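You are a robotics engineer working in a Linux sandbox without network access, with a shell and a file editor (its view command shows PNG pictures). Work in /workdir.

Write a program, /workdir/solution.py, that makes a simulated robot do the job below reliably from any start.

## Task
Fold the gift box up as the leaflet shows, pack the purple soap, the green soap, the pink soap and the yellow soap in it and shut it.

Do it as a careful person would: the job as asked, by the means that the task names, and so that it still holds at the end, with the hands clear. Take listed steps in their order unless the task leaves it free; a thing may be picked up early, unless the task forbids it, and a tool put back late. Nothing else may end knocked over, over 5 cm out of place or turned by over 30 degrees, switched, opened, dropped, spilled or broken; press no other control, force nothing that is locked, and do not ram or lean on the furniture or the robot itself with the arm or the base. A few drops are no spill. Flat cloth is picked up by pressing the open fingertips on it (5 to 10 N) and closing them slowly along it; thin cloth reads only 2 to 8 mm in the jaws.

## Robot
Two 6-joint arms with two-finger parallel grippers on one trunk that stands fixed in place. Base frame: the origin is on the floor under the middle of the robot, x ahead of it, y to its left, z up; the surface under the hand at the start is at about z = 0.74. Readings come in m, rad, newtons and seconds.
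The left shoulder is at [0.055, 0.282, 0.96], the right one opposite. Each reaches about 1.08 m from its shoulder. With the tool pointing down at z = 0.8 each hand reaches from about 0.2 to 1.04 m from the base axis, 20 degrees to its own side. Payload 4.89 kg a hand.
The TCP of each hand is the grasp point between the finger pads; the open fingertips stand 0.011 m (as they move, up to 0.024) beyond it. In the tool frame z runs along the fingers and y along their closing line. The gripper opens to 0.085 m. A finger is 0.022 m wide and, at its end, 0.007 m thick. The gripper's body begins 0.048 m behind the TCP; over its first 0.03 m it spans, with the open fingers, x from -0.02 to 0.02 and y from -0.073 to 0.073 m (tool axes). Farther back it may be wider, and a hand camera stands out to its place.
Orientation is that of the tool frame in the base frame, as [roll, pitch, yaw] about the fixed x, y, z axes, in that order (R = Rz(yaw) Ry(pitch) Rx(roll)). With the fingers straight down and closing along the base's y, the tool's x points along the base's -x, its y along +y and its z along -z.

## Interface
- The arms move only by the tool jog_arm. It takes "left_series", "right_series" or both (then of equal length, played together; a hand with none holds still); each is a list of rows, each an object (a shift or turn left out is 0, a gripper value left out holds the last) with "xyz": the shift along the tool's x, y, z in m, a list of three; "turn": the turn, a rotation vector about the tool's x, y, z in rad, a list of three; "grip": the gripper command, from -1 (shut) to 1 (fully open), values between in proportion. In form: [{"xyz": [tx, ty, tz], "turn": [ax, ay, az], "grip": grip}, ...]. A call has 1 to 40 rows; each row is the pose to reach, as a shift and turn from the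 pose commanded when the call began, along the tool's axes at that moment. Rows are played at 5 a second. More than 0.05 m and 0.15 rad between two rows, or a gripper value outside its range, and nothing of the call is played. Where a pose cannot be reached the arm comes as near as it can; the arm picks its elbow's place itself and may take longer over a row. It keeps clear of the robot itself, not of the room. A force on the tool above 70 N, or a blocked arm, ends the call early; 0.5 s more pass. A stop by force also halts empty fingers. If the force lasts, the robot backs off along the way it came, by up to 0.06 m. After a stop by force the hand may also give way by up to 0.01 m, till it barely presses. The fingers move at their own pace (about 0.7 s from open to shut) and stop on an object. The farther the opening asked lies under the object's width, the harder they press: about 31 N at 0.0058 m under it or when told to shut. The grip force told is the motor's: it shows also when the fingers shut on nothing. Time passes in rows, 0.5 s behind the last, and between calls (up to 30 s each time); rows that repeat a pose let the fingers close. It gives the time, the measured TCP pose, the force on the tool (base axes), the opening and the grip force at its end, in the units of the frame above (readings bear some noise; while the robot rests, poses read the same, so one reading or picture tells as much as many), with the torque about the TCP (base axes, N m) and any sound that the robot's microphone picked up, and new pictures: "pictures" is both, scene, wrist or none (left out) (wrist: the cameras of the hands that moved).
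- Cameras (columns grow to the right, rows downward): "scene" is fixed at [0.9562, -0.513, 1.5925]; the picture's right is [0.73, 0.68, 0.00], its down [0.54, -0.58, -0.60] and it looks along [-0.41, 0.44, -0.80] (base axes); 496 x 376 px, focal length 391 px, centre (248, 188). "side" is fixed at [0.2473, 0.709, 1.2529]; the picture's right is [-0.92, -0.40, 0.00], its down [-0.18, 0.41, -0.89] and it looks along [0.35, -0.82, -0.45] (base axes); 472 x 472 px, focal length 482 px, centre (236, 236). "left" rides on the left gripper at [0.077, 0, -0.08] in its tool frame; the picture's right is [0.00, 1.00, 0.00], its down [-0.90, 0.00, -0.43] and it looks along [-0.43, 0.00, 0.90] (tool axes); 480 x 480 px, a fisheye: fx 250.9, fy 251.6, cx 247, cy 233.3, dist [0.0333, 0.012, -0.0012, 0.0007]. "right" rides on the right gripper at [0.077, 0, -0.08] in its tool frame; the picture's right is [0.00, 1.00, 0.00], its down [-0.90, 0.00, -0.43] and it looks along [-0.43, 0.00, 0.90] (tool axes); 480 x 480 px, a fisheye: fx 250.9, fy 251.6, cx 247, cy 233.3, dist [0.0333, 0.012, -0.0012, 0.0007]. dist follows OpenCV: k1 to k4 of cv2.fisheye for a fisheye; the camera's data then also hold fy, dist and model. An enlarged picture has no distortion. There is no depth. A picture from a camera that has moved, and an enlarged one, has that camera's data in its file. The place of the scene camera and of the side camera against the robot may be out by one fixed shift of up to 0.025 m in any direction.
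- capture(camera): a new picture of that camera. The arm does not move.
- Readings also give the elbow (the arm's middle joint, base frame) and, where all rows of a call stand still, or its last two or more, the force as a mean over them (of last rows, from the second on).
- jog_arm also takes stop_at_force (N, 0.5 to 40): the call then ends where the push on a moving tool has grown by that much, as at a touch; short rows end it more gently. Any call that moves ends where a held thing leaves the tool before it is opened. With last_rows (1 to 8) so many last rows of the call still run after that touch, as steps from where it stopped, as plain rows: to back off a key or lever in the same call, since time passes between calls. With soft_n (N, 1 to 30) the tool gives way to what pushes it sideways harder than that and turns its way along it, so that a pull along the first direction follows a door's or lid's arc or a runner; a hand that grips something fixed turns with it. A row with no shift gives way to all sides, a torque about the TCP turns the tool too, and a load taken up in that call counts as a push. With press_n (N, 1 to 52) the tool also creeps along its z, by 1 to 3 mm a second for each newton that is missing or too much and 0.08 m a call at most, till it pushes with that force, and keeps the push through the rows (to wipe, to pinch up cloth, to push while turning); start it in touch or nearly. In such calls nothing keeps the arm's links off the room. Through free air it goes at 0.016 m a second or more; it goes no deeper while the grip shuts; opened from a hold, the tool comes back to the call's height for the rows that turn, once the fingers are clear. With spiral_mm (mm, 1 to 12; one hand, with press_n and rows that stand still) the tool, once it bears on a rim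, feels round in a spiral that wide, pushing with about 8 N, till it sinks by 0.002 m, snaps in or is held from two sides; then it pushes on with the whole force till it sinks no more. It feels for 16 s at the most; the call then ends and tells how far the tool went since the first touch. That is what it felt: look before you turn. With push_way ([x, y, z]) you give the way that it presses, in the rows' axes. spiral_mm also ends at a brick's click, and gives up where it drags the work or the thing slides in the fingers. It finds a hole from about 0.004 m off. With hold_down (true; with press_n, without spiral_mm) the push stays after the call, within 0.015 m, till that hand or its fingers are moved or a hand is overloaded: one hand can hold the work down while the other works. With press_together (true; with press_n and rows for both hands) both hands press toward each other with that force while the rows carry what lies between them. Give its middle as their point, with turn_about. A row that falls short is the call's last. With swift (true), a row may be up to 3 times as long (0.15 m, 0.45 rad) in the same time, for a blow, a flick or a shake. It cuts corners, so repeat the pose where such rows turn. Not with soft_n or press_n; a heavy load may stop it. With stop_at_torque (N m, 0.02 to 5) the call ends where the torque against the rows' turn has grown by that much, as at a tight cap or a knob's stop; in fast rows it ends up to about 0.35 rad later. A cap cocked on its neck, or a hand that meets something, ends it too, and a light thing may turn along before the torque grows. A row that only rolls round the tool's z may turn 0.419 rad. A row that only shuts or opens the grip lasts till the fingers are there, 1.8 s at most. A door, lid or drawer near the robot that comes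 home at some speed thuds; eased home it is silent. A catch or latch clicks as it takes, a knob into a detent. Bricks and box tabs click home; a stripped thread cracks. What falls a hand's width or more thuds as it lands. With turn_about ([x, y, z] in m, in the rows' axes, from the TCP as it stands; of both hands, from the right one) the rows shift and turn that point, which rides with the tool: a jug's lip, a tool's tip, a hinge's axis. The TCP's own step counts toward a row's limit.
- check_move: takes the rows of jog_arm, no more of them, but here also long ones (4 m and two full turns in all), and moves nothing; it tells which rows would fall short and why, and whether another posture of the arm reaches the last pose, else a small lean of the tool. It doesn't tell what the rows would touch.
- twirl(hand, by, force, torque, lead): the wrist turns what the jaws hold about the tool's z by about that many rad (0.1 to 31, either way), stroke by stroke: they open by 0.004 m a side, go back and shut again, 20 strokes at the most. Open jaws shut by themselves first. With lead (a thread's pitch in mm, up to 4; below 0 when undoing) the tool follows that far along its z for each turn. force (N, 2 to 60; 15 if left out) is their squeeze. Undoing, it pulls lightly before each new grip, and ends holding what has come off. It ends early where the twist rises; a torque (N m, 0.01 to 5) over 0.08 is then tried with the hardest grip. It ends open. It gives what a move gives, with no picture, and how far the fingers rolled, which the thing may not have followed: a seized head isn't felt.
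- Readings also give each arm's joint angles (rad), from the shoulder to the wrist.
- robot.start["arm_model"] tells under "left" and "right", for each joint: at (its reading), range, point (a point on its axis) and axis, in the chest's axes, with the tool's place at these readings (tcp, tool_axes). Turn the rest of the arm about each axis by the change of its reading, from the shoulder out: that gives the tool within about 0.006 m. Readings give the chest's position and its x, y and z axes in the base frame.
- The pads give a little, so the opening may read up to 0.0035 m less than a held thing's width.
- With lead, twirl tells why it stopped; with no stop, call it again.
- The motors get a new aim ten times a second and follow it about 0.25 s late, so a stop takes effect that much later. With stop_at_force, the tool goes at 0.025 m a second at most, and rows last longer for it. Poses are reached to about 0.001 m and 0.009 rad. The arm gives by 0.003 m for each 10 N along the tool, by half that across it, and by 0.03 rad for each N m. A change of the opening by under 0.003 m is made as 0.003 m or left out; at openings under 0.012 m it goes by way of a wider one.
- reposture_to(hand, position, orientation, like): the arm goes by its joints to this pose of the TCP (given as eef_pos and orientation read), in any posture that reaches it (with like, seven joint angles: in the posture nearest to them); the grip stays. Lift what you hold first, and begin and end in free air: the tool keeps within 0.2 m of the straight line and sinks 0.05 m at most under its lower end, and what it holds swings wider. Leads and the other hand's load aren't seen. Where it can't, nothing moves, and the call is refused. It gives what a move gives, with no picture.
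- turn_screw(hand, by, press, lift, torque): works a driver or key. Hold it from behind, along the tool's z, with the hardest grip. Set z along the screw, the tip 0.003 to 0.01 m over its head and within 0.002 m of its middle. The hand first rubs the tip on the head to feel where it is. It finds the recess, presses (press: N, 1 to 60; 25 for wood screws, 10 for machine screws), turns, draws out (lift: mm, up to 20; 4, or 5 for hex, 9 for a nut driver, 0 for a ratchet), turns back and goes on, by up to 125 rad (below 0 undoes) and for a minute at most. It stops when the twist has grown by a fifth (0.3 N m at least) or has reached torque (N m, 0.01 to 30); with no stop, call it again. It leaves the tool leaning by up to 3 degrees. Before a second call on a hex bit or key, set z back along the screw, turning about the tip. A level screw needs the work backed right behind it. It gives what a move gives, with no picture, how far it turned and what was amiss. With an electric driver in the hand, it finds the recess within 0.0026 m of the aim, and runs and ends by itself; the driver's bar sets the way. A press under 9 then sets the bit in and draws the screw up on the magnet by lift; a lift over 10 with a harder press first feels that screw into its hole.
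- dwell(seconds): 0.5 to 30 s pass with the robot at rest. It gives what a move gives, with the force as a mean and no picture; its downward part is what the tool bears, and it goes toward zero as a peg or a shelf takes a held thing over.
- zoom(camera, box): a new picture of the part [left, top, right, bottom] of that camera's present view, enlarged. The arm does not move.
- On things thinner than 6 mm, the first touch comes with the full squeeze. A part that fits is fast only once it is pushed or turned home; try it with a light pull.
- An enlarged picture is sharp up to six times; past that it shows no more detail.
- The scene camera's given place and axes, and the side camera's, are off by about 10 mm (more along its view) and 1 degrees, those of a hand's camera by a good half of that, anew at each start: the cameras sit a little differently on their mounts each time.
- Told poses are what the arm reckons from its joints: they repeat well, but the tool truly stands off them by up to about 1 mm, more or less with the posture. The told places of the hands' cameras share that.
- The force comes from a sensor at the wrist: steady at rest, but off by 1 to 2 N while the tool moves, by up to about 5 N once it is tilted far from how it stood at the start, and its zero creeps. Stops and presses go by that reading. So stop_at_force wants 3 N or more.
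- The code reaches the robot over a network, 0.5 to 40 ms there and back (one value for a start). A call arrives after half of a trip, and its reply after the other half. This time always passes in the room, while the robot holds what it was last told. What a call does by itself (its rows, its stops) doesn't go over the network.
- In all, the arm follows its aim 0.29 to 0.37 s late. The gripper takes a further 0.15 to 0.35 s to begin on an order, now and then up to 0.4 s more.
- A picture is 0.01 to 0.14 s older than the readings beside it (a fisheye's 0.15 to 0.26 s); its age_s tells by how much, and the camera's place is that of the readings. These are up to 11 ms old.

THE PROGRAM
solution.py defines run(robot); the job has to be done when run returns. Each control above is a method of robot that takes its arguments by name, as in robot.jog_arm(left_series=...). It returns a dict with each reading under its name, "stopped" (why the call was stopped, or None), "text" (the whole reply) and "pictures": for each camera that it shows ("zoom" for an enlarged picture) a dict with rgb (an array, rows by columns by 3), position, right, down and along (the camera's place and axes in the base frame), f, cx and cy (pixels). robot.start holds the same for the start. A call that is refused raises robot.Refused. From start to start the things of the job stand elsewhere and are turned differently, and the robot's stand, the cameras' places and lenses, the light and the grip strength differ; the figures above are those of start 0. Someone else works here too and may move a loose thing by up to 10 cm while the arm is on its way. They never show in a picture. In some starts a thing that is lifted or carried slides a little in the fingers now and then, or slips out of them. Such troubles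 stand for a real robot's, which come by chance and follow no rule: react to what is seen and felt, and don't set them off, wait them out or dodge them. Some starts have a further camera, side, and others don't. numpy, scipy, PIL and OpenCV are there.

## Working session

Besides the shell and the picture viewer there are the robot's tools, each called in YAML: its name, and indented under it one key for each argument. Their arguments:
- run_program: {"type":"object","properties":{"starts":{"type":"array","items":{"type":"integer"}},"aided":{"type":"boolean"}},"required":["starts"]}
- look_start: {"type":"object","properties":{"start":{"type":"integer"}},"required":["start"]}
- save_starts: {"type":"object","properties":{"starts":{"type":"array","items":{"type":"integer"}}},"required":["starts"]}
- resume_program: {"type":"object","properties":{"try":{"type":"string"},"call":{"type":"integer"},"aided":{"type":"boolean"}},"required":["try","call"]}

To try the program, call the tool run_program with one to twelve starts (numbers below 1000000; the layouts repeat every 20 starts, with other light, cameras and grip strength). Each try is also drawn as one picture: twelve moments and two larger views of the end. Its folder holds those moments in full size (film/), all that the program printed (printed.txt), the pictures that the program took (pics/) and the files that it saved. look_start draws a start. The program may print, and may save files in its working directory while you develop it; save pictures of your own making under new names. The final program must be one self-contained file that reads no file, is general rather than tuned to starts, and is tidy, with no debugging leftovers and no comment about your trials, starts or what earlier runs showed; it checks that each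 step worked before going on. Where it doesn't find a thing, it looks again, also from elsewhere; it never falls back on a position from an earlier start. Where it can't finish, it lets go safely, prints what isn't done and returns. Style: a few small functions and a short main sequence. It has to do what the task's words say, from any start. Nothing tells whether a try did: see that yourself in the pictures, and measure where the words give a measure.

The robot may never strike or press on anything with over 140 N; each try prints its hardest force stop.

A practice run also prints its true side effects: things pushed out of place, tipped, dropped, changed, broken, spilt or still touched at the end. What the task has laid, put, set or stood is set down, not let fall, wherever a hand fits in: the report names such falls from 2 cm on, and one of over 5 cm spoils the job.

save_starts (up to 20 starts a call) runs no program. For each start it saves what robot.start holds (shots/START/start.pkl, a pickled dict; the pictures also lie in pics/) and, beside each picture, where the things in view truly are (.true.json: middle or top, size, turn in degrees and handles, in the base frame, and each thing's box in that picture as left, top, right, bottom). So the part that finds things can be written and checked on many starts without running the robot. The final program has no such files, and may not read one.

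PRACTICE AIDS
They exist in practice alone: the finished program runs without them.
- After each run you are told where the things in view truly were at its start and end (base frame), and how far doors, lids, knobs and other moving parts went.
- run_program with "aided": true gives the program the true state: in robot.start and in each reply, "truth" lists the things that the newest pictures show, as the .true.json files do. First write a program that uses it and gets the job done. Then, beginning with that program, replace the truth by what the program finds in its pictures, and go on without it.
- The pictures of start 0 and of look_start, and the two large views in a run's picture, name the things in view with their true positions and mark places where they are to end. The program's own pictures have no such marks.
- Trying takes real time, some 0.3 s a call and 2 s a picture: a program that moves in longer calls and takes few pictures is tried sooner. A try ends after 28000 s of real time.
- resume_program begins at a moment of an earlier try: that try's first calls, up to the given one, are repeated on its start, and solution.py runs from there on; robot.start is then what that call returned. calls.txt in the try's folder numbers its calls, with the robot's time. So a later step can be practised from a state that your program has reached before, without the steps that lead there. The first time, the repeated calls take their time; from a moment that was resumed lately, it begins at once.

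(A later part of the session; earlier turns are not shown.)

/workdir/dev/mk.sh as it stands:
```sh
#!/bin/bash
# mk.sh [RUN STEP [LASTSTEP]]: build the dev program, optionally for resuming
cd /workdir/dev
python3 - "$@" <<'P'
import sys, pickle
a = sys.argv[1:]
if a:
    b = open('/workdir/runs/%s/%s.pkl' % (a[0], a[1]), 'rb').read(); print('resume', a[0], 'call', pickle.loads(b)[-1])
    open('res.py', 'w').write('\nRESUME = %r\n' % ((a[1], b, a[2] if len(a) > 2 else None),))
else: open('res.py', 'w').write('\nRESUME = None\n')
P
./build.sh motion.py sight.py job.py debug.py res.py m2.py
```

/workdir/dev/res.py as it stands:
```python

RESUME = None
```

```bash
cd /workdir && sed -n 330,600p dev/job.py
```

```text
    rise(arms, hand, 100)
    arms.go(hand, at(90, 110), at(90, 70))
    if not arms.go(hand, at(90, 25), at(86, 25), stop_at_force=10):
        arms.grip(hand, 0)
    st(arms, box, hand, 'pinch')
    if not 0.8 < arms.gap(hand) < 5:
        inspect(arms, box, hand, ('side', s))
        raise Failed('the side wall was missed')


def fold_ear(arms, box, hand, s, t):
    """Sweeps an ear round its upright crease, well past square."""
    hinge = vec(86 * s, 77 * t, 14)
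    def at(angle, z=0):
        along, normal = vec(-s * sind(angle), t * cosd(angle), 0), vec(s * cosd(angle), t * sind(angle), 0)
        half = max(11 * abs(normal[1]) + 6.3 * abs(normal[0]), 7 * abs(normal[1]) + 12.5 * abs(normal[0]))
        return box.pose(hinge + 38 * along + (half + 0.8) * normal + UP * z, V * t, opening=0)
    arms.go(hand, at(-35, 90), at(-35))
    arms.go(hand, *[at(angle) for angle in np.linspace(-20, 150, 16)], step=12)
    st(arms, box, hand, 'ear')
    arms.wait(5)
    arms.go(hand, *[at(angle) for angle in np.linspace(150, 60, 8)], at(60, 90), step=20)


def fold_ears(arms, box):
    for _, s, t in [ear for ear in EARS if box.folds[ear] < 68]:
        holder, worker = (box.front, box.back)[::t]
        stand_by(arms, box, worker, 160)
        pinch_side(arms, box, holder, s)
        inspect(arms, box, worker, ('side', s))
        fold_ear(arms, box, worker, s, t)
        arms.grip(holder, 40)
        rise(arms, holder, 100)
        box.folds.update({('side', s): 85, ('ear', s, t): 88})
    stand_by(arms, box, box.back)
    inspect(arms, box, box.front, *SIDES, *EARS, reach=-60, height=110, lean=0)
    if any(box.folds[ear] < 68 for ear in EARS):
        raise Failed('an ear does not stay folded in')


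def raise_front_wall(arms, box):
    """Takes the raised inner wall between the fingers and swings the front wall up with it."""
    hand = box.front
    def holding(wall, inner, depth, opening):
        top = vec(0, -79.5, 0.8) + 52.1 * ray(180 - wall) + 4.8 * ray(180 - (wall + inner) / 2)
        return box.pose(top + depth * ray(180 - inner), U, V * (inner - 90), opening)
    slope = box.folds['inner'] + 6
    arms.go(hand, holding(0, slope, 110, 45), holding(0, slope, 27, 45))
    arms.grip(hand, 0)
    st(arms, box, hand, 'pinch')
    arms.go(hand, *[holding(70 * k, slope + (115 - slope) * k, 27, 0) for k in np.linspace(0, 1, 10)], step=10)
    st(arms, box, hand, 'raised')
    arms.grip(hand, 45)
    arms.go(hand, holding(60, 105, 75, 45))
    box.folds['front'] = 32
    inspect(arms, box, hand, 'front', 'inner', reach=150, height=135)
    if box.folds['front'] < 18:
        raise Failed('the front wall does not come up')


def roll_inner_wall(arms, box):
    """One finger sweeps the front wall upright and backs it while the other rolls the inner wall down inside."""
    def astride(v, z, tilt, opening):
        return open_at(box, vec(0, v, z) + ray(tilt) * opening / 2, U, -V * tilt, opening)
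    arms.go(box.front, astride(-195, 120, 38, 40), astride(-195, 38, 38, 40))
    box.folds.update(front=52, top=35, inner=72)
    for stage in ((-100, 38, 38, 40), (-81, 35, 38, 40), (-81, 33, 27, 35), (-81, 31, 14, 26), (-81, 29, 5, 17), (-82, 25, 0, 12)):
        if arms.insist(box.front, astride(*stage), step=8, stop_at_force=15):
            raise Failed('the inner wall does not roll in')


def click_tabs(arms, box):
    """Pinches the double wall while the other hand presses on its top; rocking the pinch lets the tabs slide down."""
    def pinch(lean, opening):
        return open_at(box, vec(35, -77, 25), U, U * lean, opening)
    def top(z):
        return box.pose(vec(-50, -77, z), V, -U * 5, 0)
    arms.insist(box.front, pinch(25, 12), step=8)
    rise(arms, box.back, 110)
    arms.go(box.back, top(110), top(68))
    for newtons in range(28, 40, 2):
        arms.grip(box.front, 0)
        st(arms, box, box.front, 'pinch')
        if arms.gap(box.front) > 10 or not arms.go(box.back, top(48), step=3, stop_at_force=5):
            break
        arms.press(box.back, -UP, newtons, 8, hold_down=True)
        st(arms, box, box.back, 'press %d' % newtons)
        for lean, opening in ((36, 0), (20, 0), (25, 13)):
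            arms.insist(box.front, pinch(lean, opening))
        arms.go(box.back, top(64))
        if arms.clicks:
            break
    stand_by(arms, box, box.back)
    arms.grip(box.front, 35)


def fold_front(arms, box):
    if not arms.clicks:
        pin(arms, box, box.back, 0, 25, 30, 'front', 'inner')
        if box.folds['front'] < 18:
            fold_panel(arms, box, box.front, 'inner', 49.7, -V * 2, 48, 120, 1, 130)
            raise_front_wall(arms, box)
        roll_inner_wall(arms, box)
        click_tabs(arms, box)
    if not arms.clicks:
        raise Failed('the tabs of the front wall do not click home')
    box.folds.update(dict.fromkeys(['front', 'top', 'inner', *SIDES, *EARS], 90))
    inspect(arms, box, box.front, 'front', reach=-20, height=130, lean=0)
    if box.folds['front'] < 80:
        arms.clicks = 0
        box.folds.update(top=35, inner=72)
        raise Failed('the front wall does not stay up')
    box.folds['front'] = 90


def behind_lid(box, wall, lid, reach):
    """The hand leaning far back, its fingertips on the outside of the lid, this far from the lid's crease."""
    normal = ray(wall + lid - 90)
    point = vec(0, 79.5, 0.8) + 52.2 * ray(wall) + reach * ray(wall + lid)
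    return box.pose(point + (0.8 + 11 * abs(normal @ ray(-45))) * normal, V, V * 45, 0)


def swing_up_lid(arms, box):
    """Slips the fingertips under the raised flap and pushes the lid and the back wall upright."""
    def low(v, z):
        return corner_at(box, vec(0, v, z), V, 40)
    arms.go(box.back, low(370, 190), low(370, 20))
    arms.go(box.back, low(365, 3), low(326, 3), behind_lid(box, 12, 0, 158),
            *[behind_lid(box, wall, 0, max(100, 150 - wall)) for wall in np.linspace(24, 90, 8)], step=15)
    st(arms, box, box.back, 'upright')


def raise_back_wall(arms, box):
    """Creases the back wall; the lid's weight brings it most of the way down again."""
    pin(arms, box, box.front, -35, -10, 28, 'flap', reach=290)
    fold_panel(arms, box, box.back, 'flap', 44, 0, 35, 74, 0.5, 290)
    swing_up_lid(arms, box)
    arms.go(box.back, behind_lid(box, 90, 0, 20), step=20)
    arms.wait(3)
    arms.go(box.back, *[behind_lid(box, wall, 0, 110) for wall in np.linspace(90, 20, 6)],
            box.pose(vec(0, 370, 70), V, V * 40), step=25)
    stand_by(arms, box, box.back, 380)
    box.folds['back'] = 32
    inspect(arms, box, box.front, 'back', reach=60, height=150)
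    if box.folds['back'] < 12:
        raise Failed('the back wall does not come up')


def fold_lid_panels(arms, box):
    """Folds the wings and the flap with the lid held on the table, then sets the box on its floor again."""
    box.rocked, box.folds['back'] = True, 26
    pin(arms, box, box.front, 0, 160, 20, 'back', *WINGS, reach=290)
    for wing in WINGS:
        fold_panel(arms, box, box.back, wing, 44.5, V * 228, 87, 159, 10, 290)
    fold_panel(arms, box, box.back, 'flap', 44, 0, 49, 104, 0.5, 290)
    stand_by(arms, box, box.back, 380)
    hold_down(arms, box, box.front, 0, 30, 20)
    box.rocked = False
    inspect(arms, box, box.front, 'back', reach=60, height=150)


# Packing and shutting

def pack_soap(arms, box, colour, place, slot):
    """One try to set a soap in its slot; tells which hand was used and whether it got that far."""
    hand, height = (box.back, 215) if box.local(place)[1] > 100 else (box.front, 115)
    camera, aside = box.axes @ box.side(hand), box.world(-V * 170)
    rise(arms, box.other(hand), 230)
    stand_by(arms, box, box.other(hand), 380)
    with suppress(Slipped):
        travel(arms, box, hand, place, HOMEWARD, height, 62)
        width = pick(arms, box, hand, colour, place)
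        if width and width < 50:
            travel(arms, box, hand, box.world(box.side(hand) * 35), camera, height)
            inspect(arms, box, hand, reach=35, height=100, lean=0)
            set_down(arms, hand, box.world(slot), box.axes @ box.side(hand), width)
            return hand, True
        if width:
            travel(arms, box, hand, aside, HOMEWARD, height)
            set_down(arms, hand, aside, HOMEWARD, width)
    return hand, False


def pack(arms, box, soaps):
    """Packs the soaps that are still out. One that fell into the box is taken up again, if it can be."""
    for colour in list(soaps):
        for attempt in range(8):
            hand, placed = pack_soap(arms, box, colour, soaps[colour], SLOTS[colour])
            soaps[colour] = find_again(arms, hand, colour)
            log('packed', colour, placed, box.local(soaps[colour]), angles())
            if np.all(np.abs(box.local(soaps[colour])[:2]) < (64, 58)) and (placed or attempt > 3):
                del soaps[colour]
                break
        else:
            raise Failed(f'the {colour} soap is not in the box')


def close_lid(arms, box):
    """The back hand swings the lid over and then backs the box, while the front hand tucks in the flap."""
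    front, back = box.front, box.back
    def on_flap(lid, flap, reach=24):
        point = vec(0, 79.5, 53) + 151.9 * ray(90 + lid) + reach * ray(90 + lid + flap) + 0.8 * ray(lid + flap)
        return box.pose(point - 11 * ray(22), -V, -V * 22, 0)
    def backstop(v, z):
        return corner_at(box, vec(0, v + 19, z - 11), V, 30)
    arms.go(front, box.pose(vec(0, -170, 170), -V, -V * 22, 0))
    swing_up_lid(arms, box)
    arms.go(back, *[behind_lid(box, 90, lid, 100) for lid in np.linspace(0, 62, 6)], step=15)
    shot(arms, 'swung', front)
    arms.go(front, on_flap(62, 0, 50), *[on_flap(62, flap) for flap in (20, 45, 72)], step=10)
    arms.go(back, box.pose(vec(0, 40, 150), V, V * 40, 0), backstop(115, 110), backstop(110, 42), step=25)
    arms.go(back, backstop(80.5, 42), step=6)
    shot(arms, 'backstop', front)
    arms.go(front, *[on_flap(*stage) for stage in ((63, 90), (64, 105), (68, 105), (72, 105), (75, 105), (78, 104))], step=4)
    shot(arms, 'tucked', front)
    arms.shift(front, box.axes @ vec(0, -20, 3), box.axes @ vec(0, -20, 60), step=8)
    arms.go(front, box.pose(vec(0, -55, 115), -V, -V * 10, 0))
    if not arms.go(front, box.pose(vec(0, -55, 56.5), -V, -V * 10, 0), stop_at_force=10):
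        arms.wait(10)
    st(arms, box, front, 'top')
    arms.shift(front, UP * 100, step=10)
    arms.shift(back, box.axes @ vec(0, 25, 0), box.axes @ vec(0, 25, 100), step=10)


def shut(arms, box):
    rise(arms, box.back, 230)
    stand_by(arms, box, box.back, 380)
    inspect(arms, box, box.front, 'back', 'lid', reach=60, height=150)
    if box.folds['lid'] < 84:
        close_lid(arms, box)
    stand_by(arms, box, box.front, 280)
    arms.wait(5)
    box.folds.update(back=88, lid=90, flap=88)
    inspect(arms, box, box.back, 'lid')
    if box.folds['lid'] < 84:
        box.folds.update(lid=60, flap=55)
        raise Failed('the lid does not stay shut')


# The job

def let_go(arms):
    """Puts down a soap that is still held, frees any card and lifts both hands clear."""
    for hand in HANDS:
        with suppress(Failed, arms.robot.Refused):
            if arms.gap(hand) > 17 and arms.now[hand + '_grasp_force'] > 10:
                arms.shift(hand, UP * 1000 * (TABLE - arms.tip(hand)[2]), stop_at_force=4)
        with suppress(Failed, arms.robot.Refused):
            arms.grip(hand, max(35, arms.gap(hand) + 12))
            rise(arms, hand, 230)


def persevere(arms, step, *things):
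    """Does a step; after a mishap the hands let go and it is taken up again from what is then seen."""
    for tries_left in (3, 2, 1, 0):
        try:
            return step(arms, *things)
        except (Failed, arms.robot.Refused) as trouble:
            log('TROUBLE', trouble); shot(arms, 'trouble', 'scene', 'left', 'right')
            let_go(arms)
            if not tries_left:
                raise Failed(f'{step.__name__.replace("_", " ")}: {trouble}')
```

```bash
cd /workdir && dev/mk.sh && python3 -c "import ast;ast.parse(open('solution.py').read())" && wc -l solution.py && ls runs | tail -3
```

```text
1103 solution.py
039_start6
039_start8
039_start9
```

run_program:
  starts: [7,10,11,12,13,14,15,16,17,18,19]
  aided: true

```text
start 7: the program ran to its end; ended at 920 s after 498 calls; force stops 0; side effects: none; picture: runs/040_start7/film.png
truly, at the start (base frame, m): gift box middle [0.776, 0.008, 0.741], turned 155.0 degrees; soap middle [0.853, 0.262, 0.75], turned -139.0 degrees; gift box inside top [0.775, 0.007, 0.742], turned 155.0 degrees; soap middle [0.703, 0.307, 0.75], turned 33.0 degrees; soap middle [0.923, -0.217, 0.75], turned 11.0 degrees; soap middle [0.66, -0.393, 0.75], turned -118.0 degrees; gift box lid flap middle [0.646, -0.268, 0.741], turned to 0.0 degrees (shut 90.0, open 0.0); gift box left lid wing middle [0.779, -0.227, 0.741], turned to 0.0 degrees (shut 90.0, open 0.0); gift box lid middle [0.687, -0.18, 0.741], turned to 0.0 degrees (shut 90.0, open 0.0); gift box right front ear middle [0.72, 0.152, 0.741], turned to -0.0 degrees (shut 90.0, open 0.0); gift box right lid wing middle [0.593, -0.139, 0.741], turned to 0.0 degrees (shut 90.0, open 0.0); gift box left back ear middle [0.832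, -0.134, 0.741], turned to 0.0 degrees (shut 90.0, open 0.0); gift box right side middle [0.674, 0.056, 0.741], turned to -0.0 degrees (shut 90.0, open 0.0); gift box back wall middle [0.731, -0.087, 0.741], turned to -0.0 degrees (shut 90.0, open 0.0); gift box right back ear middle [0.63, -0.039, 0.741], turned to 0.0 degrees (shut 90.0, open 0.0); gift box wall top middle [0.832, 0.13, 0.741], turned to -0.0 degrees (shut 90.0, open 0.0)
truly, at the end (base frame, m): gift box middle [0.695, 0.033, 0.741], turned 179.0 degrees; soap middle [0.665, 0.067, 0.752], turned 89.0 degrees; gift box inside top [0.695, 0.032, 0.742], turned 179.0 degrees; soap middle [0.727, 0.068, 0.752], turned -91.0 degrees; soap middle [0.663, -0.001, 0.752], turned 90.0 degrees; soap middle [0.725, 0.0, 0.752], turned -90.0 degrees; gift box back wall middle [0.694, -0.048, 0.767], turned to 87.7 degrees (shut 90.0, open 0.0); gift box lid middle [0.695, 0.028, 0.794], turned to 91.7 degrees (shut 90.0, open 0.0); gift box left back ear middle [0.752, -0.045, 0.767], turned to 89.5 degrees (shut 90.0, open 0.0); gift box right back ear middle [0.635, -0.043, 0.767], turned to 89.5 degrees (shut 90.0, open 0.0); gift box left lid wing middle [0.776, 0.03, 0.773], turned to 92.7 degrees (shut 90.0, open 0.0); gift box right lid wing middle [0.614, 0.033, 0.773], turned to 93.8 degrees (shut 90.0, open 0.0); gift box left side middle [0.781, 0.032, 0.767], turned to 89.2 degrees (shut 90.0, open 0.0); gift box right side middle [0.609, 0.034, 0.767], turned to 89.2 degrees (shut 90.0, open 0.0); gift box wall top middle [0.696, 0.111, 0.793], turned to 86.9 degrees (shut 90.0, open 0.0); gift box lid flap middle [0.696, 0.104, 0.773], turned to 88.0 degrees (shut 90.0, open 0.0)
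truly, parts that move: gift box lid flap turns from 90 (shut) to 0 (open) degrees: 0 at the start, 0 to 102.8 on the way, 88 at the end; gift box left lid wing turns from 90 (shut) to 0 (open) degrees: 0 at the start, 0 to 156.2 on the way, 92.7 at the end; gift box lid turns from 90 (shut) to 0 (open) degrees: 0 at the start, 0 to 91.7 on the way, 91.7 at the end; gift box right front ear turns from 90 (shut) to 0 (open) degrees: -0 at the start, -9.8 to 150 on the way, 89.6 at the end; gift box right lid wing turns from 90 (shut) to 0 (open) degrees: 0 at the start, 0 to 158.1 on the way, 93.8 at the end; gift box left back ear turns from 90 (shut) to 0 (open) degrees: 0 at the start, -7.1 to 153 on the way, 89.5 at the end; gift box right side turns from 90 (shut) to 0 (open) degrees: -0 at the start, -0 to 142.4 on the way, 89.2 at the end; gift box back wall turns from 90 (shut) to 0 (open) degrees: -0 at the start, -1.6 to 90.5 on the way, 87.7 at the end

start 10: the program ran to its end; ended at 884 s after 485 calls; force stops 0; side effects: none; picture: runs/040_start10/film.png
truly, at the start (base frame, m): gift box middle [0.719, 0.068, 0.741], turned -170.0 degrees; soap middle [0.915, 0.146, 0.75], turned -158.0 degrees; gift box inside top [0.72, 0.067, 0.742], turned -170.0 degrees; soap middle [0.824, 0.313, 0.75], turned 131.0 degrees; soap middle [0.792, -0.398, 0.75], turned 108.0 degrees; soap middle [0.623, -0.32, 0.75], turned 107.0 degrees; gift box inner wall middle [0.691, 0.227, 0.741], turned to -0.0 degrees (shut 90.0, open 0.0); gift box wall top middle [0.696, 0.2, 0.741], turned to -0.0 degrees (shut 90.0, open 0.0); gift box right lid wing middle [0.655, -0.158, 0.741], turned to 0.0 degrees (shut 90.0, open 0.0); gift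 box front wall middle [0.701, 0.172, 0.741], turned to -0.0 degrees (shut 90.0, open 0.0); gift box right front ear middle [0.591, 0.153, 0.741], turned to -0.0 degrees (shut 90.0, open 0.0); gift box right back ear middle [0.628, -0.055, 0.741], turned to 0.0 degrees (shut 90.0, open 0.0); gift box left front ear middle [0.811, 0.192, 0.741], turned to -0.0 degrees (shut 90.0, open 0.0); gift box lid middle [0.755, -0.137, 0.741], turned to 0.0 degrees (shut 90.0, open 0.0); gift box lid flap middle [0.772, -0.233, 0.741], turned to 0.0 degrees (shut 90.0, open 0.0); gift box back wall middle [0.738, -0.036, 0.741], turned to -0.0 degrees (shut 90.0, open 0.0)
truly, at the end (base frame, m): gift box middle [0.688, 0.029, 0.741], turned -178.0 degrees; soap middle [0.656, 0.063, 0.752], turned 91.0 degrees; gift box inside top [0.688, 0.028, 0.742], turned -178.0 degrees; soap middle [0.717, 0.065, 0.752], turned 92.0 degrees; soap middle [0.657, -0.005, 0.752], turned -88.0 degrees; soap middle [0.719, -0.004, 0.752], turned -88.0 degrees; gift box back wall middle [0.691, -0.052, 0.767], turned to 87.7 degrees (shut 90.0, open 0.0); gift box lid middle [0.688, 0.023, 0.794], turned to 91.8 degrees (shut 90.0, open 0.0); gift box right back ear middle [0.632, -0.05, 0.767], turned to 89.5 degrees (shut 90.0, open 0.0); gift box left back ear middle [0.749, -0.047, 0.767], turned to 89.5 degrees (shut 90.0, open 0.0); gift box right lid wing middle [0.607, 0.025, 0.773], turned to 92.8 degrees (shut 90.0, open 0.0); gift box left lid wing middle [0.77, 0.03, 0.773], turned to 92.7 degrees (shut 90.0, open 0.0); gift box right side middle [0.602, 0.026, 0.767], turned to 89.2 degrees (shut 90.0, open 0.0); gift box left side middle [0.775, 0.032, 0.767], turned to 89.2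 degrees (shut 90.0, open 0.0); gift box wall top middle [0.686, 0.107, 0.793], turned to 87.6 degrees (shut 90.0, open 0.0); gift box front wall middle [0.686, 0.109, 0.767], turned to 89.5 degrees (shut 90.0, open 0.0)
truly, parts that move: gift box inner wall turns from 90 (shut) to 0 (open) degrees: -0 at the start, -0 to 127 on the way, 91.6 at the end; gift box wall top turns from 90 (shut) to 0 (open) degrees: -0 at the start, -0.5 to 89.1 on the way, 87.6 at the end; gift box right lid wing turns from 90 (shut) to 0 (open) degrees: 0 at the start, 0 to 156.3 on the way, 92.8 at the end; gift box front wall turns from 90 (shut) to 0 (open) degrees: -0 at the start, -0 to 90.6 on the way, 89.5 at the end; gift box right front ear turns from 90 (shut) to 0 (open) degrees: -0 at the start, -8.4 to 152.2 on the way, 89.6 at the end; gift box right back ear turns from 90 (shut) to 0 (open) degrees: 0 at the start, -8.4 to 152.3 on the way, 89.5 at the end; gift box left front ear turns from 90 (shut) to 0 (open) degrees: -0 at the start, -6.8 to 152.3 on the way, 89.6 at the end; gift box lid turns from 90 (shut) to 0 (open) degrees: 0 at the start, 0 to 91.8 on the way, 91.8 at the end

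start 11: the program ran to its end; ended at 949 s after 524 calls; force stops 0; side effects: none; picture: runs/040_start11/film.png
truly, at the start (base frame, m): gift box middle [0.714, 0.169, 0.741], turned 142.0 degrees; soap middle [0.549, 0.446, 0.75], turned 140.0 degrees; gift box inside top [0.713, 0.168, 0.742], turned 142.0 degrees; soap middle [0.81, 0.367, 0.75], turned 143.0 degrees; soap middle [0.62, -0.23, 0.75], turned 6.0 degrees; soap middle [0.788, -0.235, 0.75], turned 13.0 degrees; gift box right front ear middle [0.691, 0.321, 0.741], turned to -0.0 degrees (shut 90.0, open 0.0); gift box right side middle [0.626, 0.238, 0.741], turned to -0.0 degrees (shut 90.0, open 0.0); gift box front wall middle [0.779, 0.252, 0.741], turned to -0.0 degrees (shut 90.0, open 0.0); gift box wall top middle [0.797, 0.274, 0.741], turned to -0.0 degrees (shut 90.0, open 0.0); gift box right back ear middle [0.561, 0.155, 0.741], turned to 0.0 degrees (shut 90.0, open 0.0); gift box inner wall middle [0.814, 0.296, 0.741], turned to -0.0 degrees (shut 90.0, open 0.0); gift box lid flap middle [0.526, -0.072, 0.741], turned to -0.0 degrees (shut 90.0, open 0.0); gift box lid middle [0.586, 0.005, 0.741], turned to 0.0 degrees (shut 90.0, open 0.0); gift box left lid wing middle [0.665, -0.061, 0.741], turned to 0.0 degrees (shut 90.0, open 0.0); gift box back wall middle [0.649, 0.085, 0.741], turned to -0.0 degrees (shut 90.0, open 0.0)
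truly, at the end (base frame, m): gift box middle [0.654, 0.026, 0.741], turned 180.0 degrees; soap middle [0.624, 0.056, 0.752], turned -90.0 degrees; gift box inside top [0.654, 0.025, 0.742], turned 180.0 degrees; soap middle [0.685, 0.058, 0.752], turned 90.0 degrees; soap middle [0.624, -0.009, 0.752], turned 90.0 degrees; soap middle [0.685, -0.009, 0.752], turned -90.0 degrees; gift box back wall middle [0.654, -0.054, 0.767], turned to 87.7 degrees (shut 90.0, open 0.0); gift box lid middle [0.654, 0.021, 0.794], turned to 91.8 degrees (shut 90.0, open 0.0); gift box left back ear middle [0.713, -0.051, 0.767], turned to 89.5 degrees (shut 90.0, open 0.0); gift box right back ear middle [0.595, -0.051, 0.767], turned to 89.5 degrees (shut 90.0, open 0.0); gift box left lid wing middle [0.736, 0.025, 0.773], turned to 92.1 degrees (shut 90.0, open 0.0); gift box right lid wing middle [0.573, 0.025, 0.773], turned to 93.0 degrees (shut 90.0, open 0.0); gift box left side middle [0.74, 0.026, 0.767], turned to 89.2 degrees (shut 90.0, open 0.0); gift box right side middle [0.568, 0.026, 0.767], turned to 89.2 degrees (shut 90.0, open 0.0); gift box wall top middle [0.654, 0.104, 0.793], turned to 87.5 degrees (shut 90.0, open 0.0); gift box lid flap middle [0.654, 0.098, 0.772], turned to 88.0 degrees (shut 90.0, open 0.0)
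truly, parts that move: gift box right front ear turns from 90 (shut) to 0 (open) degrees: -0 at the start, -10.8 to 151.9 on the way, 89.6 at the end; gift box right side turns from 90 (shut) to 0 (open) degrees: -0 at the start, -0 to 143 on the way, 89.2 at the end; gift box front wall turns from 90 (shut) to 0 (open) degrees: -0 at the start, -0 to 90.5 on the way, 89.5 at the end; gift box wall top turns from 90 (shut) to 0 (open) degrees: -0 at the start, -0 to 89 on the way, 87.5 at the end; gift box right back ear turns from 90 (shut) to 0 (open) degrees: 0 at the start, -10.8 to 150.3 on the way, 89.5 at the end; gift box inner wall turns from 90 (shut) to 0 (open) degrees: -0 at the start, -0 to 127.1 on the way, 91.7 at the end; gift box lid flap turns from 90 (shut) to 0 (open) degrees: -0 at the start, -0 to 102.8 on the way, 88 at the end; gift box lid turns from 90 (shut) to 0 (open) degrees: 0 at the start, 0 to 91.8 on the way, 91.8 at the end

start 12: the program ran to its end; ended at 875 s after 461 calls; force stops 0; side effects: none; picture: runs/040_start12/film.png
truly, at the start (base frame, m): gift box middle [0.615, 0.032, 0.741], turned 166.0 degrees; soap middle [0.751, 0.37, 0.75], turned -112.0 degrees; gift box inside top [0.615, 0.031, 0.742], turned 166.0 degrees; soap middle [0.531, 0.218, 0.751], turned 79.0 degrees; soap middle [0.722, -0.523, 0.75], turned -36.0 degrees; soap middle [0.71, -0.399, 0.75], turned -105.0 degrees; gift box right front ear middle [0.532, 0.162, 0.741], turned to -0.0 degrees (shut 90.0, open 0.0); gift box lid flap middle [0.542, -0.265, 0.741], turned to 0.0 degrees (shut 90.0, open 0.0); gift box lid middle [0.565, -0.17, 0.741], turned to -0.0 degrees (shut 90.0, open 0.0); gift box left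 lid wing middle [0.664, -0.198, 0.741], turned to 0.0 degrees (shut 90.0, open 0.0); gift box wall top middle [0.647, 0.162, 0.741], turned to 0.0 degrees (shut 90.0, open 0.0); gift box inner wall middle [0.654, 0.189, 0.741], turned to 0.0 degrees (shut 90.0, open 0.0); gift box front wall middle [0.64, 0.135, 0.741], turned to -0.0 degrees (shut 90.0, open 0.0); gift box right side middle [0.506, 0.059, 0.741], turned to -0.0 degrees (shut 90.0, open 0.0); gift box right lid wing middle [0.464, -0.148, 0.741], turned to 0.0 degrees (shut 90.0, open 0.0); gift box back wall middle [0.59, -0.071, 0.741], turned to -0.0 degrees (shut 90.0, open 0.0)
truly, at the end (base frame, m): gift box middle [0.649, 0.029, 0.741], turned -179.0 degrees; soap middle [0.617, 0.061, 0.752], turned 91.0 degrees; gift box inside top [0.649, 0.028, 0.742], turned -179.0 degrees; soap middle [0.679, 0.065, 0.752], turned -89.0 degrees; soap middle [0.618, -0.006, 0.752], turned 91.0 degrees; soap middle [0.68, -0.004, 0.752], turned -89.0 degrees; gift box back wall middle [0.65, -0.052, 0.767], turned to 87.7 degrees (shut 90.0, open 0.0); gift box lid middle [0.649, 0.024, 0.793], turned to 92.1 degrees (shut 90.0, open 0.0); gift box right back ear middle [0.591, -0.049, 0.767], turned to 89.5 degrees (shut 90.0, open 0.0); gift box left back ear middle [0.709, -0.047, 0.767], turned to 89.5 degrees (shut 90.0, open 0.0); gift box right lid wing middle [0.567, 0.026, 0.773], turned to 93.2 degrees (shut 90.0, open 0.0); gift box left lid wing middle [0.73, 0.029, 0.773], turned to 93.7 degrees (shut 90.0, open 0.0); gift box right side middle [0.562, 0.028, 0.767], turned to 89.2 degrees (shut 90.0, open 0.0); gift box left side middle [0.735, 0.031, 0.767], turned to 89.2 degrees (shut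 90.0, open 0.0); gift box wall top middle [0.647, 0.107, 0.793], turned to 87.6 degrees (shut 90.0, open 0.0); gift box front wall middle [0.647, 0.109, 0.767], turned to 89.5 degrees (shut 90.0, open 0.0)
truly, parts that move: gift box right front ear turns from 90 (shut) to 0 (open) degrees: -0 at the start, -9.6 to 150.9 on the way, 89.6 at the end; gift box lid flap turns from 90 (shut) to 0 (open) degrees: 0 at the start, 0 to 105.2 on the way, 87.7 at the end; gift box lid turns from 90 (shut) to 0 (open) degrees: -0 at the start, -0 to 92.1 on the way, 92.1 at the end; gift box left lid wing turns from 90 (shut) to 0 (open) degrees: 0 at the start, 0 to 157.8 on the way, 93.7 at the end; gift box wall top turns from 90 (shut) to 0 (open) degrees: 0 at the start, -0.5 to 89.1 on the way, 87.6 at the end; gift box inner wall turns from 90 (shut) to 0 (open) degrees: 0 at the start, 0 to 127.4 on the way, 91.6 at the end; gift box front wall turns from 90 (shut) to 0 (open) degrees: -0 at the start, -0 to 90.5 on the way, 89.5 at the end; gift box right side turns from 90 (shut) to 0 (open) degrees: -0 at the start, -0 to 142.4 on the way, 89.2 at the end

start 13: the program ran to its end; ended at 1016 s after 744 calls; force stops 0; side effects: none; picture: runs/040_start13/film.png
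truly, at the start (base frame, m): gift box middle [0.53, 0.02, 0.741], turned 54.0 degrees; soap middle [0.52, 0.468, 0.75], turned -168.0 degrees; gift box inside top [0.529, 0.021, 0.742], turned 54.0 degrees; soap middle [0.717, 0.227, 0.75], turned -18.0 degrees; soap middle [0.469, -0.269, 0.75], turned -96.0 degrees; soap middle [0.691, -0.404, 0.75], turned 127.0 degrees; gift box right back ear middle [0.51, 0.172, 0.741], turned to 0.0 degrees (shut 90.0, open 0.0); gift box right side middle [0.596, 0.111, 0.741], turned to -0.0 degrees (shut 90.0, open 0.0); gift box right lid wing middle [0.419, 0.228, 0.741], turned to 0.0 degrees (shut 90.0, open 0.0); gift box back wall middle [0.444, 0.082, 0.741], turned to -0.0 degrees (shut 90.0, open 0.0); gift box lid middle [0.362, 0.142, 0.741], turned to -0.0 degrees (shut 90.0, open 0.0); gift box right front ear middle [0.682, 0.048, 0.741], turned to -0.0 degrees (shut 90.0, open 0.0); gift box left front ear middle [0.551, -0.133, 0.741], turned to -0.0 degrees (shut 90.0, open 0.0); gift box front wall middle [0.616, -0.042, 0.741], turned to -0.0 degrees (shut 90.0, open 0.0); gift box left back ear middle [0.379, -0.009, 0.741], turned to 0.0 degrees (shut 90.0, open 0.0); gift box inner wall middle [0.661, -0.075, 0.741], turned to -0.0 degrees (shut 90.0, open 0.0)
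truly, at the end (base frame, m): gift box middle [0.498, -0.025, 0.741], turned 1.0 degrees; soap middle [0.468, -0.059, 0.752], turned 91.0 degrees; gift box inside top [0.498, -0.024, 0.742], turned 1.0 degrees; soap middle [0.717, 0.227, 0.75], turned -18.0 degrees; soap middle [0.542, -0.322, 0.75], turned -180.0 degrees; soap middle [0.691, -0.404, 0.75], turned 127.0 degrees; gift box right lid wing middle [0.576, 0.156, 0.828], turned to 92.0 degrees (shut 90.0, open 0.0); gift box lid flap middle [0.493, 0.228, 0.873], turned to 51.2 degrees (shut 90.0, open 0.0); gift box lid middle [0.494, 0.163, 0.809], turned to 3.3 degrees (shut 90.0, open 0.0); gift box left lid wing middle [0.413, 0.153, 0.828], turned to 93.7 degrees (shut 90.0, open 0.0); gift box right back ear middle [0.555, 0.055, 0.767], turned to 87.3 degrees (shut 90.0, open 0.0); gift box back wall middle [0.496, 0.077, 0.754], turned to 30.3 degrees (shut 90.0, open 0.0); gift box right side middle [0.585, -0.023, 0.767], turned to 89.2 degrees (shut 90.0, open 0.0); gift box left back ear middle [0.438, 0.052, 0.767], turned to 86.8 degrees (shut 90.0, open 0.0); gift box wall top middle [0.5, -0.103, 0.793], turned to 88.8 degrees (shut 90.0, open 0.0); gift box right front ear middle [0.557, -0.101, 0.767], turned to 89.6 degrees (shut 90.0, open 0.0)
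truly, parts that move: gift box right back ear turns from 90 (shut) to 0 (open) degrees: 0 at the start, -4.6 to 150.9 on the way, 87.3 at the end; gift box right side turns from 90 (shut) to 0 (open) degrees: -0 at the start, -0 to 139.9 on the way, 89.2 at the end; gift box right lid wing turns from 90 (shut) to 0 (open) degrees: 0 at the start, 0 to 154.1 on the way, 92 at the end; gift box back wall turns from 90 (shut) to 0 (open) degrees: -0 at the start, -1.3 to 85.6 on the way, 30.3 at the end; gift box lid turns from 90 (shut) to 0 (open) degrees: -0 at the start, -0 to 17.1 on the way, 3.3 at the end; gift box right front ear turns from 90 (shut) to 0 (open) degrees: -0 at the start, -4.6 to 151.7 on the way, 89.6 at the end; gift box left front ear turns from 90 (shut) to 0 (open) degrees: -0 at the start, -9 to 153 on the way, 89.6 at the end; gift box front wall turns from 90 (shut) to 0 (open) degrees: -0 at the start, -0 to 90.5 on the way, 89.5 at the end

start 14: the program ran to its end; ended at 868 s after 453 calls; force stops 0; side effects: none; picture: runs/040_start14/film.png
truly, at the start (base frame, m): gift box middle [0.63, -0.003, 0.741], turned -175.0 degrees; soap middle [0.632, 0.318, 0.75], turned -167.0 degrees; gift box inside top [0.63, -0.004, 0.742], turned -175.0 degrees; soap middle [0.743, 0.394, 0.75], turned -17.0 degrees; soap middle [0.758, -0.332, 0.75], turned 34.0 degrees; soap middle [0.61, -0.435, 0.75], turned -143.0 degrees; gift box inner wall middle [0.616, 0.158, 0.741], turned to -0.0 degrees (shut 90.0, open 0.0); gift box lid flap middle [0.656, -0.308, 0.741], turned to 0.0 degrees (shut 90.0, open 0.0); gift box wall top middle [0.618, 0.131, 0.741], turned to -0.0 degrees (shut 90.0, open 0.0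); gift box front wall middle [0.621, 0.102, 0.741], turned to -0.0 degrees (shut 90.0, open 0.0); gift box right front ear middle [0.509, 0.094, 0.741], turned to -0.0 degrees (shut 90.0, open 0.0); gift box lid middle [0.648, -0.21, 0.741], turned to 0.0 degrees (shut 90.0, open 0.0); gift box right lid wing middle [0.545, -0.222, 0.741], turned to 0.0 degrees (shut 90.0, open 0.0); gift box left front ear middle [0.732, 0.113, 0.741], turned to -0.0 degrees (shut 90.0, open 0.0); gift box left lid wing middle [0.75, -0.205, 0.741], turned to 0.0 degrees (shut 90.0, open 0.0); gift box back wall middle [0.639, -0.108, 0.741], turned to -0.0 degrees (shut 90.0, open 0.0)
truly, at the end (base frame, m): gift box middle [0.585, 0.03, 0.741], turned -176.0 degrees; soap middle [0.55, 0.056, 0.752], turned 95.0 degrees; gift box inside top [0.585, 0.028, 0.742], turned -176.0 degrees; soap middle [0.611, 0.062, 0.752], turned -87.0 degrees; soap middle [0.555, -0.006, 0.752], turned 95.0 degrees; soap middle [0.617, -0.001, 0.752], turned -85.0 degrees; gift box back wall middle [0.591, -0.051, 0.767], turned to 87.7 degrees (shut 90.0, open 0.0); gift box lid middle [0.585, 0.024, 0.793], turned to 92.0 degrees (shut 90.0, open 0.0); gift box right back ear middle [0.532, -0.052, 0.767], turned to 89.5 degrees (shut 90.0, open 0.0); gift box left back ear middle [0.649, -0.043, 0.767], turned to 89.5 degrees (shut 90.0, open 0.0); gift box right lid wing middle [0.504, 0.022, 0.773], turned to 92.9 degrees (shut 90.0, open 0.0); gift box left lid wing middle [0.666, 0.034, 0.773], turned to 93.7 degrees (shut 90.0, open 0.0); gift box right side middle [0.499, 0.023, 0.767], turned to 89.2 degrees (shut 90.0, open 0.0); gift box left side middle [0.671, 0.036, 0.767], turned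 to 89.2 degrees (shut 90.0, open 0.0); gift box wall top middle [0.579, 0.107, 0.793], turned to 87.0 degrees (shut 90.0, open 0.0); gift box lid flap middle [0.58, 0.101, 0.772], turned to 87.8 degrees (shut 90.0, open 0.0)
truly, parts that move: gift box inner wall turns from 90 (shut) to 0 (open) degrees: -0 at the start, -0 to 127.5 on the way, 92.2 at the end; gift box lid flap turns from 90 (shut) to 0 (open) degrees: 0 at the start, 0 to 102.4 on the way, 87.8 at the end; gift box wall top turns from 90 (shut) to 0 (open) degrees: -0 at the start, -0 to 88.5 on the way, 87 at the end; gift box front wall turns from 90 (shut) to 0 (open) degrees: -0 at the start, -0 to 90.5 on the way, 89.5 at the end; gift box right front ear turns from 90 (shut) to 0 (open) degrees: -0 at the start, -7.5 to 152.8 on the way, 89.6 at the end; gift box lid turns from 90 (shut) to 0 (open) degrees: 0 at the start, 0 to 92 on the way, 92 at the end; gift box right lid wing turns from 90 (shut) to 0 (open) degrees: 0 at the start, 0 to 156.6 on the way, 92.9 at the end; gift box left front ear turns from 90 (shut) to 0 (open) degrees: -0 at the start, -8.8 to 149.1 on the way, 89.6 at the end

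start 15: the program ran to its end; ended at 540 s after 303 calls; force stops 0; side effects: none; picture: runs/040_start15/film.png
truly, at the start (base frame, m): gift box middle [0.595, 0.001, 0.741], turned -167.0 degrees; soap middle [0.778, 0.054, 0.75], turned 93.0 degrees; gift box inside top [0.595, -0.001, 0.742], turned -167.0 degrees; soap middle [0.55, 0.369, 0.75], turned 12.0 degrees; soap middle [0.658, -0.311, 0.752], turned -37.0 degrees; soap middle [0.581, -0.393, 0.75], turned -172.0 degrees; gift box wall top middle [0.565, 0.131, 0.741], turned to -0.0 degrees (shut 90.0, open 0.0); gift box inner wall middle [0.559, 0.159, 0.741], turned to -0.0 degrees (shut 90.0, open 0.0); gift box front wall middle [0.572, 0.104, 0.741], turned to -0.0 degrees (shut 90.0, open 0.0); gift box right lid wing middle [0.541, -0.228, 0.741], turned to 0.0 degrees (shut 90.0, open 0.0); gift box lid middle [0.641, -0.202, 0.741], turned to -0.0 degrees (shut 90.0, open 0.0); gift box lid flap middle [0.662, -0.297, 0.741], turned to -0.0 degrees (shut 90.0, open 0.0); gift box right front ear middle [0.462, 0.08, 0.741], turned to -0.0 degrees (shut 90.0, open 0.0); gift box left front ear middle [0.68, 0.129, 0.741], turned to -0.0 degrees (shut 90.0, open 0.0); gift box back wall middle [0.618, -0.102, 0.741], turned to -0.0 degrees (shut 90.0, open 0.0); gift box right back ear middle [0.509, -0.126, 0.741], turned to 0.0 degrees (shut 90.0, open 0.0)
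truly, at the end (base frame, m): gift box middle [0.55, 0.035, 0.741], turned -176.0 degrees; soap middle [0.662, 0.302, 0.75], turned -180.0 degrees; gift box inside top [0.55, 0.034, 0.742], turned -176.0 degrees; soap middle [0.55, 0.369, 0.75], turned 12.0 degrees; soap middle [0.662, -0.462, 0.75], turned 0.0 degrees; soap middle [0.562, -0.474, 0.75], turned -180.0 degrees; gift box right back ear middle [0.492, -0.047, 0.771], turned to 88.0 degrees (shut 90.0, open 0.0); gift box left back ear middle [0.618, -0.038, 0.771], turned to 88.8 degrees (shut 90.0, open 0.0); gift box back wall middle [0.557, -0.07, 0.741], turned to 0.0 degrees (shut 90.0, open 0.0); gift box right side middle [0.459, 0.029, 0.767], turned to 79.6 degrees (shut 90.0, open 0.0); gift box left side middle [0.64, 0.041, 0.767], turned to 79.6 degrees (shut 90.0, open 0.0); gift box inner wall middle [0.543, 0.138, 0.811], turned to 55.5 degrees (shut 90.0, open 0.0); gift box right front ear middle [0.483, 0.108, 0.772], turned to 88.9 degrees (shut 90.0, open 0.0); gift box left front ear middle [0.606, 0.117, 0.772], turned to 89.4 degrees (shut 90.0, open 0.0); gift box front wall middle [0.543, 0.13, 0.762], turned to 54.2 degrees (shut 90.0, open 0.0); gift box wall top middle [0.542, 0.146, 0.785], turned to 1.5 degrees (shut 90.0, open 0.0)
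truly, parts that move: gift box wall top turns from 90 (shut) to 0 (open) degrees: -0 at the start, -0.6 to 12.2 on the way, 1.5 at the end; gift box inner wall turns from 90 (shut) to 0 (open) degrees: -0 at the start, -0 to 102.9 on the way, 55.5 at the end; gift box front wall turns from 90 (shut) to 0 (open) degrees: -0 at the start, -0 to 97.7 on the way, 54.2 at the end; gift box right lid wing turns from 90 (shut) to 0 (open) degrees: 0 at the start, 0 to 0.1 on the way, 0.1 at the end; gift box lid turns from 90 (shut) to 0 (open) degrees: -0 at the start, -0 to -0 on the way, -0 at the end; gift box lid flap turns from 90 (shut) to 0 (open) degrees: -0 at the start, -0 to -0 on the way, 0 at the end; gift box right front ear turns from 90 (shut) to 0 (open) degrees: -0 at the start, -8.8 to 152.3 on the way, 88.9 at the end; gift box left front ear turns from 90 (shut) to 0 (open) degrees: -0 at the start, -5 to 153.2 on the way, 89.4 at the end

start 16: the program ran to its end; ended at 819 s after 442 calls; force stops 0; side effects: none; picture: runs/040_start16/film.png
truly, at the start (base frame, m): gift box middle [0.737, -0.055, 0.741], turned 4.0 degrees; soap middle [0.558, 0.41, 0.75], turned 168.0 degrees; gift box inside top [0.737, -0.053, 0.742], turned 4.0 degrees; soap middle [0.758, 0.335, 0.75], turned -174.0 degrees; soap middle [0.869, -0.374, 0.75], turned 76.0 degrees; soap middle [0.718, -0.386, 0.75], turned 155.0 degrees; gift box left front ear middle [0.632, -0.168, 0.741], turned to -0.0 degrees (shut 90.0, open 0.0); gift box inner wall middle [0.748, -0.216, 0.741], turned to -0.0 degrees (shut 90.0, open 0.0); gift box wall top middle [0.746, -0.188, 0.741], turned to -0.0 degrees (shut 90.0, open 0.0); gift box front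 wall middle [0.744, -0.16, 0.741], turned to -0.0 degrees (shut 90.0, open 0.0); gift box left side middle [0.625, -0.062, 0.741], turned to -0.0 degrees (shut 90.0, open 0.0); gift box left lid wing middle [0.62, 0.149, 0.741], turned to 0.0 degrees (shut 90.0, open 0.0); gift box left back ear middle [0.618, 0.043, 0.741], turned to 0.0 degrees (shut 90.0, open 0.0); gift box right front ear middle [0.855, -0.153, 0.741], turned to -0.0 degrees (shut 90.0, open 0.0); gift box lid middle [0.723, 0.153, 0.741], turned to 0.0 degrees (shut 90.0, open 0.0); gift box lid flap middle [0.716, 0.25, 0.741], turned to 0.0 degrees (shut 90.0, open 0.0)
truly, at the end (base frame, m): gift box middle [0.647, -0.03, 0.741], turned 0.0 degrees; soap middle [0.615, -0.069, 0.752], turned 91.0 degrees; gift box inside top [0.647, -0.029, 0.742], turned 0.0 degrees; soap middle [0.677, -0.068, 0.752], turned 90.0 degrees; soap middle [0.614, 0.009, 0.752], turned 90.0 degrees; soap middle [0.676, 0.007, 0.752], turned -90.0 degrees; gift box back wall middle [0.647, 0.051, 0.767], turned to 87.7 degrees (shut 90.0, open 0.0); gift box lid middle [0.647, -0.024, 0.793], turned to 92.0 degrees (shut 90.0, open 0.0); gift box left back ear middle [0.588, 0.048, 0.767], turned to 89.5 degrees (shut 90.0, open 0.0); gift box right back ear middle [0.705, 0.047, 0.767], turned to 89.5 degrees (shut 90.0, open 0.0); gift box left lid wing middle [0.565, -0.028, 0.773], turned to 92.6 degrees (shut 90.0, open 0.0); gift box right lid wing middle [0.728, -0.028, 0.773], turned to 92.3 degrees (shut 90.0, open 0.0); gift box left side middle [0.56, -0.03, 0.767], turned to 89.2 degrees (shut 90.0, open 0.0); gift box right side middle [0.733, -0.03, 0.767], turned to 89.2 degrees (shut 90.0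, open 0.0); gift box wall top middle [0.647, -0.108, 0.793], turned to 88.6 degrees (shut 90.0, open 0.0); gift box lid flap middle [0.647, -0.101, 0.772], turned to 87.8 degrees (shut 90.0, open 0.0)
truly, parts that move: gift box left front ear turns from 90 (shut) to 0 (open) degrees: -0 at the start, -5.9 to 151.4 on the way, 89.6 at the end; gift box inner wall turns from 90 (shut) to 0 (open) degrees: -0 at the start, -0 to 126.4 on the way, 90.6 at the end; gift box wall top turns from 90 (shut) to 0 (open) degrees: -0 at the start, -0 to 90.1 on the way, 88.6 at the end; gift box front wall turns from 90 (shut) to 0 (open) degrees: -0 at the start, -0 to 90.6 on the way, 89.5 at the end; gift box left side turns from 90 (shut) to 0 (open) degrees: -0 at the start, -0 to 140.5 on the way, 89.2 at the end; gift box left lid wing turns from 90 (shut) to 0 (open) degrees: 0 at the start, 0 to 156 on the way, 92.6 at the end; gift box left back ear turns from 90 (shut) to 0 (open) degrees: 0 at the start, -5.9 to 153.5 on the way, 89.5 at the end; gift box right front ear turns from 90 (shut) to 0 (open) degrees: -0 at the start, -7.7 to 150.5 on the way, 89.6 at the end

start 17: the program ran to its end; ended at 833 s after 435 calls; force stops 0; side effects: none; picture: runs/040_start17/film.png
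truly, at the start (base frame, m): gift box middle [0.682, 0.038, 0.741], turned -176.0 degrees; soap middle [0.871, 0.331, 0.75], turned 37.0 degrees; gift box inside top [0.683, 0.037, 0.742], turned -176.0 degrees; soap middle [0.766, 0.335, 0.75], turned 63.0 degrees; soap middle [0.651, -0.331, 0.75], turned -36.0 degrees; soap middle [0.835, -0.405, 0.75], turned 117.0 degrees; gift box lid flap middle [0.705, -0.266, 0.741], turned to 0.0 degrees (shut 90.0, open 0.0); gift box lid middle [0.698, -0.169, 0.741], turned to 0.0 degrees (shut 90.0, open 0.0); gift box right lid wing middle [0.596, -0.18, 0.741], turned to 0.0 degrees (shut 90.0, open 0.0); gift box inner wall middle [0.67, 0.2, 0.741], turned to -0.0 degrees (shut 90.0, open 0.0); gift box left lid wing middle [0.801, -0.165, 0.741], turned to 0.0 degrees (shut 90.0, open 0.0); gift box right front ear middle [0.563, 0.136, 0.741], turned to -0.0 degrees (shut 90.0, open 0.0); gift box wall top middle [0.673, 0.172, 0.741], turned to -0.0 degrees (shut 90.0, open 0.0); gift box front wall middle [0.675, 0.144, 0.741], turned to -0.0 degrees (shut 90.0, open 0.0); gift box back wall middle [0.69, -0.067, 0.741], turned to -0.0 degrees (shut 90.0, open 0.0); gift box right back ear middle [0.579, -0.075, 0.741], turned to 0.0 degrees (shut 90.0, open 0.0)
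truly, at the end (base frame, m): gift box middle [0.693, 0.026, 0.741], turned -178.0 degrees; soap middle [0.66, 0.056, 0.752], turned -88.0 degrees; gift box inside top [0.693, 0.025, 0.742], turned -178.0 degrees; soap middle [0.722, 0.057, 0.752], turned -88.0 degrees; soap middle [0.663, -0.008, 0.752], turned 92.0 degrees; soap middle [0.725, -0.006, 0.752], turned -88.0 degrees; gift box back wall middle [0.695, -0.054, 0.767], turned to 87.7 degrees (shut 90.0, open 0.0); gift box lid middle [0.693, 0.021, 0.793], turned to 92.0 degrees (shut 90.0, open 0.0); gift box left back ear middle [0.754, -0.049, 0.767], turned to 89.5 degrees (shut 90.0, open 0.0); gift box right back ear middle [0.637, -0.053, 0.767], turned to 89.5 degrees (shut 90.0, open 0.0); gift box right lid wing middle [0.612, 0.022, 0.773], turned to 92.7 degrees (shut 90.0, open 0.0); gift box left lid wing middle [0.775, 0.027, 0.773], turned to 92.4 degrees (shut 90.0, open 0.0); gift box left side middle [0.779, 0.029, 0.767], turned to 89.2 degrees (shut 90.0, open 0.0); gift box right side middle [0.607, 0.024, 0.767], turned to 89.2 degrees (shut 90.0, open 0.0); gift box wall top middle [0.691, 0.104, 0.793], turned to 87.0 degrees (shut 90.0, open 0.0); gift box front wall middle [0.691, 0.106, 0.767], turned to 89.5 degrees (shut 90.0, open 0.0)
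truly, parts that move: gift box lid flap turns from 90 (shut) to 0 (open) degrees: 0 at the start, 0 to 104 on the way, 87.8 at the end; gift box lid turns from 90 (shut) to 0 (open) degrees: 0 at the start, 0 to 92 on the way, 92 at the end; gift box right lid wing turns from 90 (shut) to 0 (open) degrees: 0 at the start, 0 to 156.2 on the way, 92.7 at the end; gift box inner wall turns from 90 (shut) to 0 (open) degrees: -0 at the start, -0 to 128 on the way, 92.2 at the end; gift box left lid wing turns from 90 (shut) to 0 (open) degrees: 0 at the start, 0 to 155.6 on the way, 92.4 at the end; gift box right front ear turns from 90 (shut) to 0 (open) degrees: -0 at the start, -8.4 to 153.6 on the way, 89.6 at the end; gift box wall top turns from 90 (shut) to 0 (open) degrees: -0 at the start, -0 to 88.5 on the way, 87 at the end; gift box front wall turns from 90 (shut) to 0 (open) degrees: -0 at the start, -0 to 90.5 on the way, 89.5 at the end

start 18: the program ran to its end; ended at 854 s after 448 calls; force stops 0; side effects: none; picture: runs/040_start18/film.png
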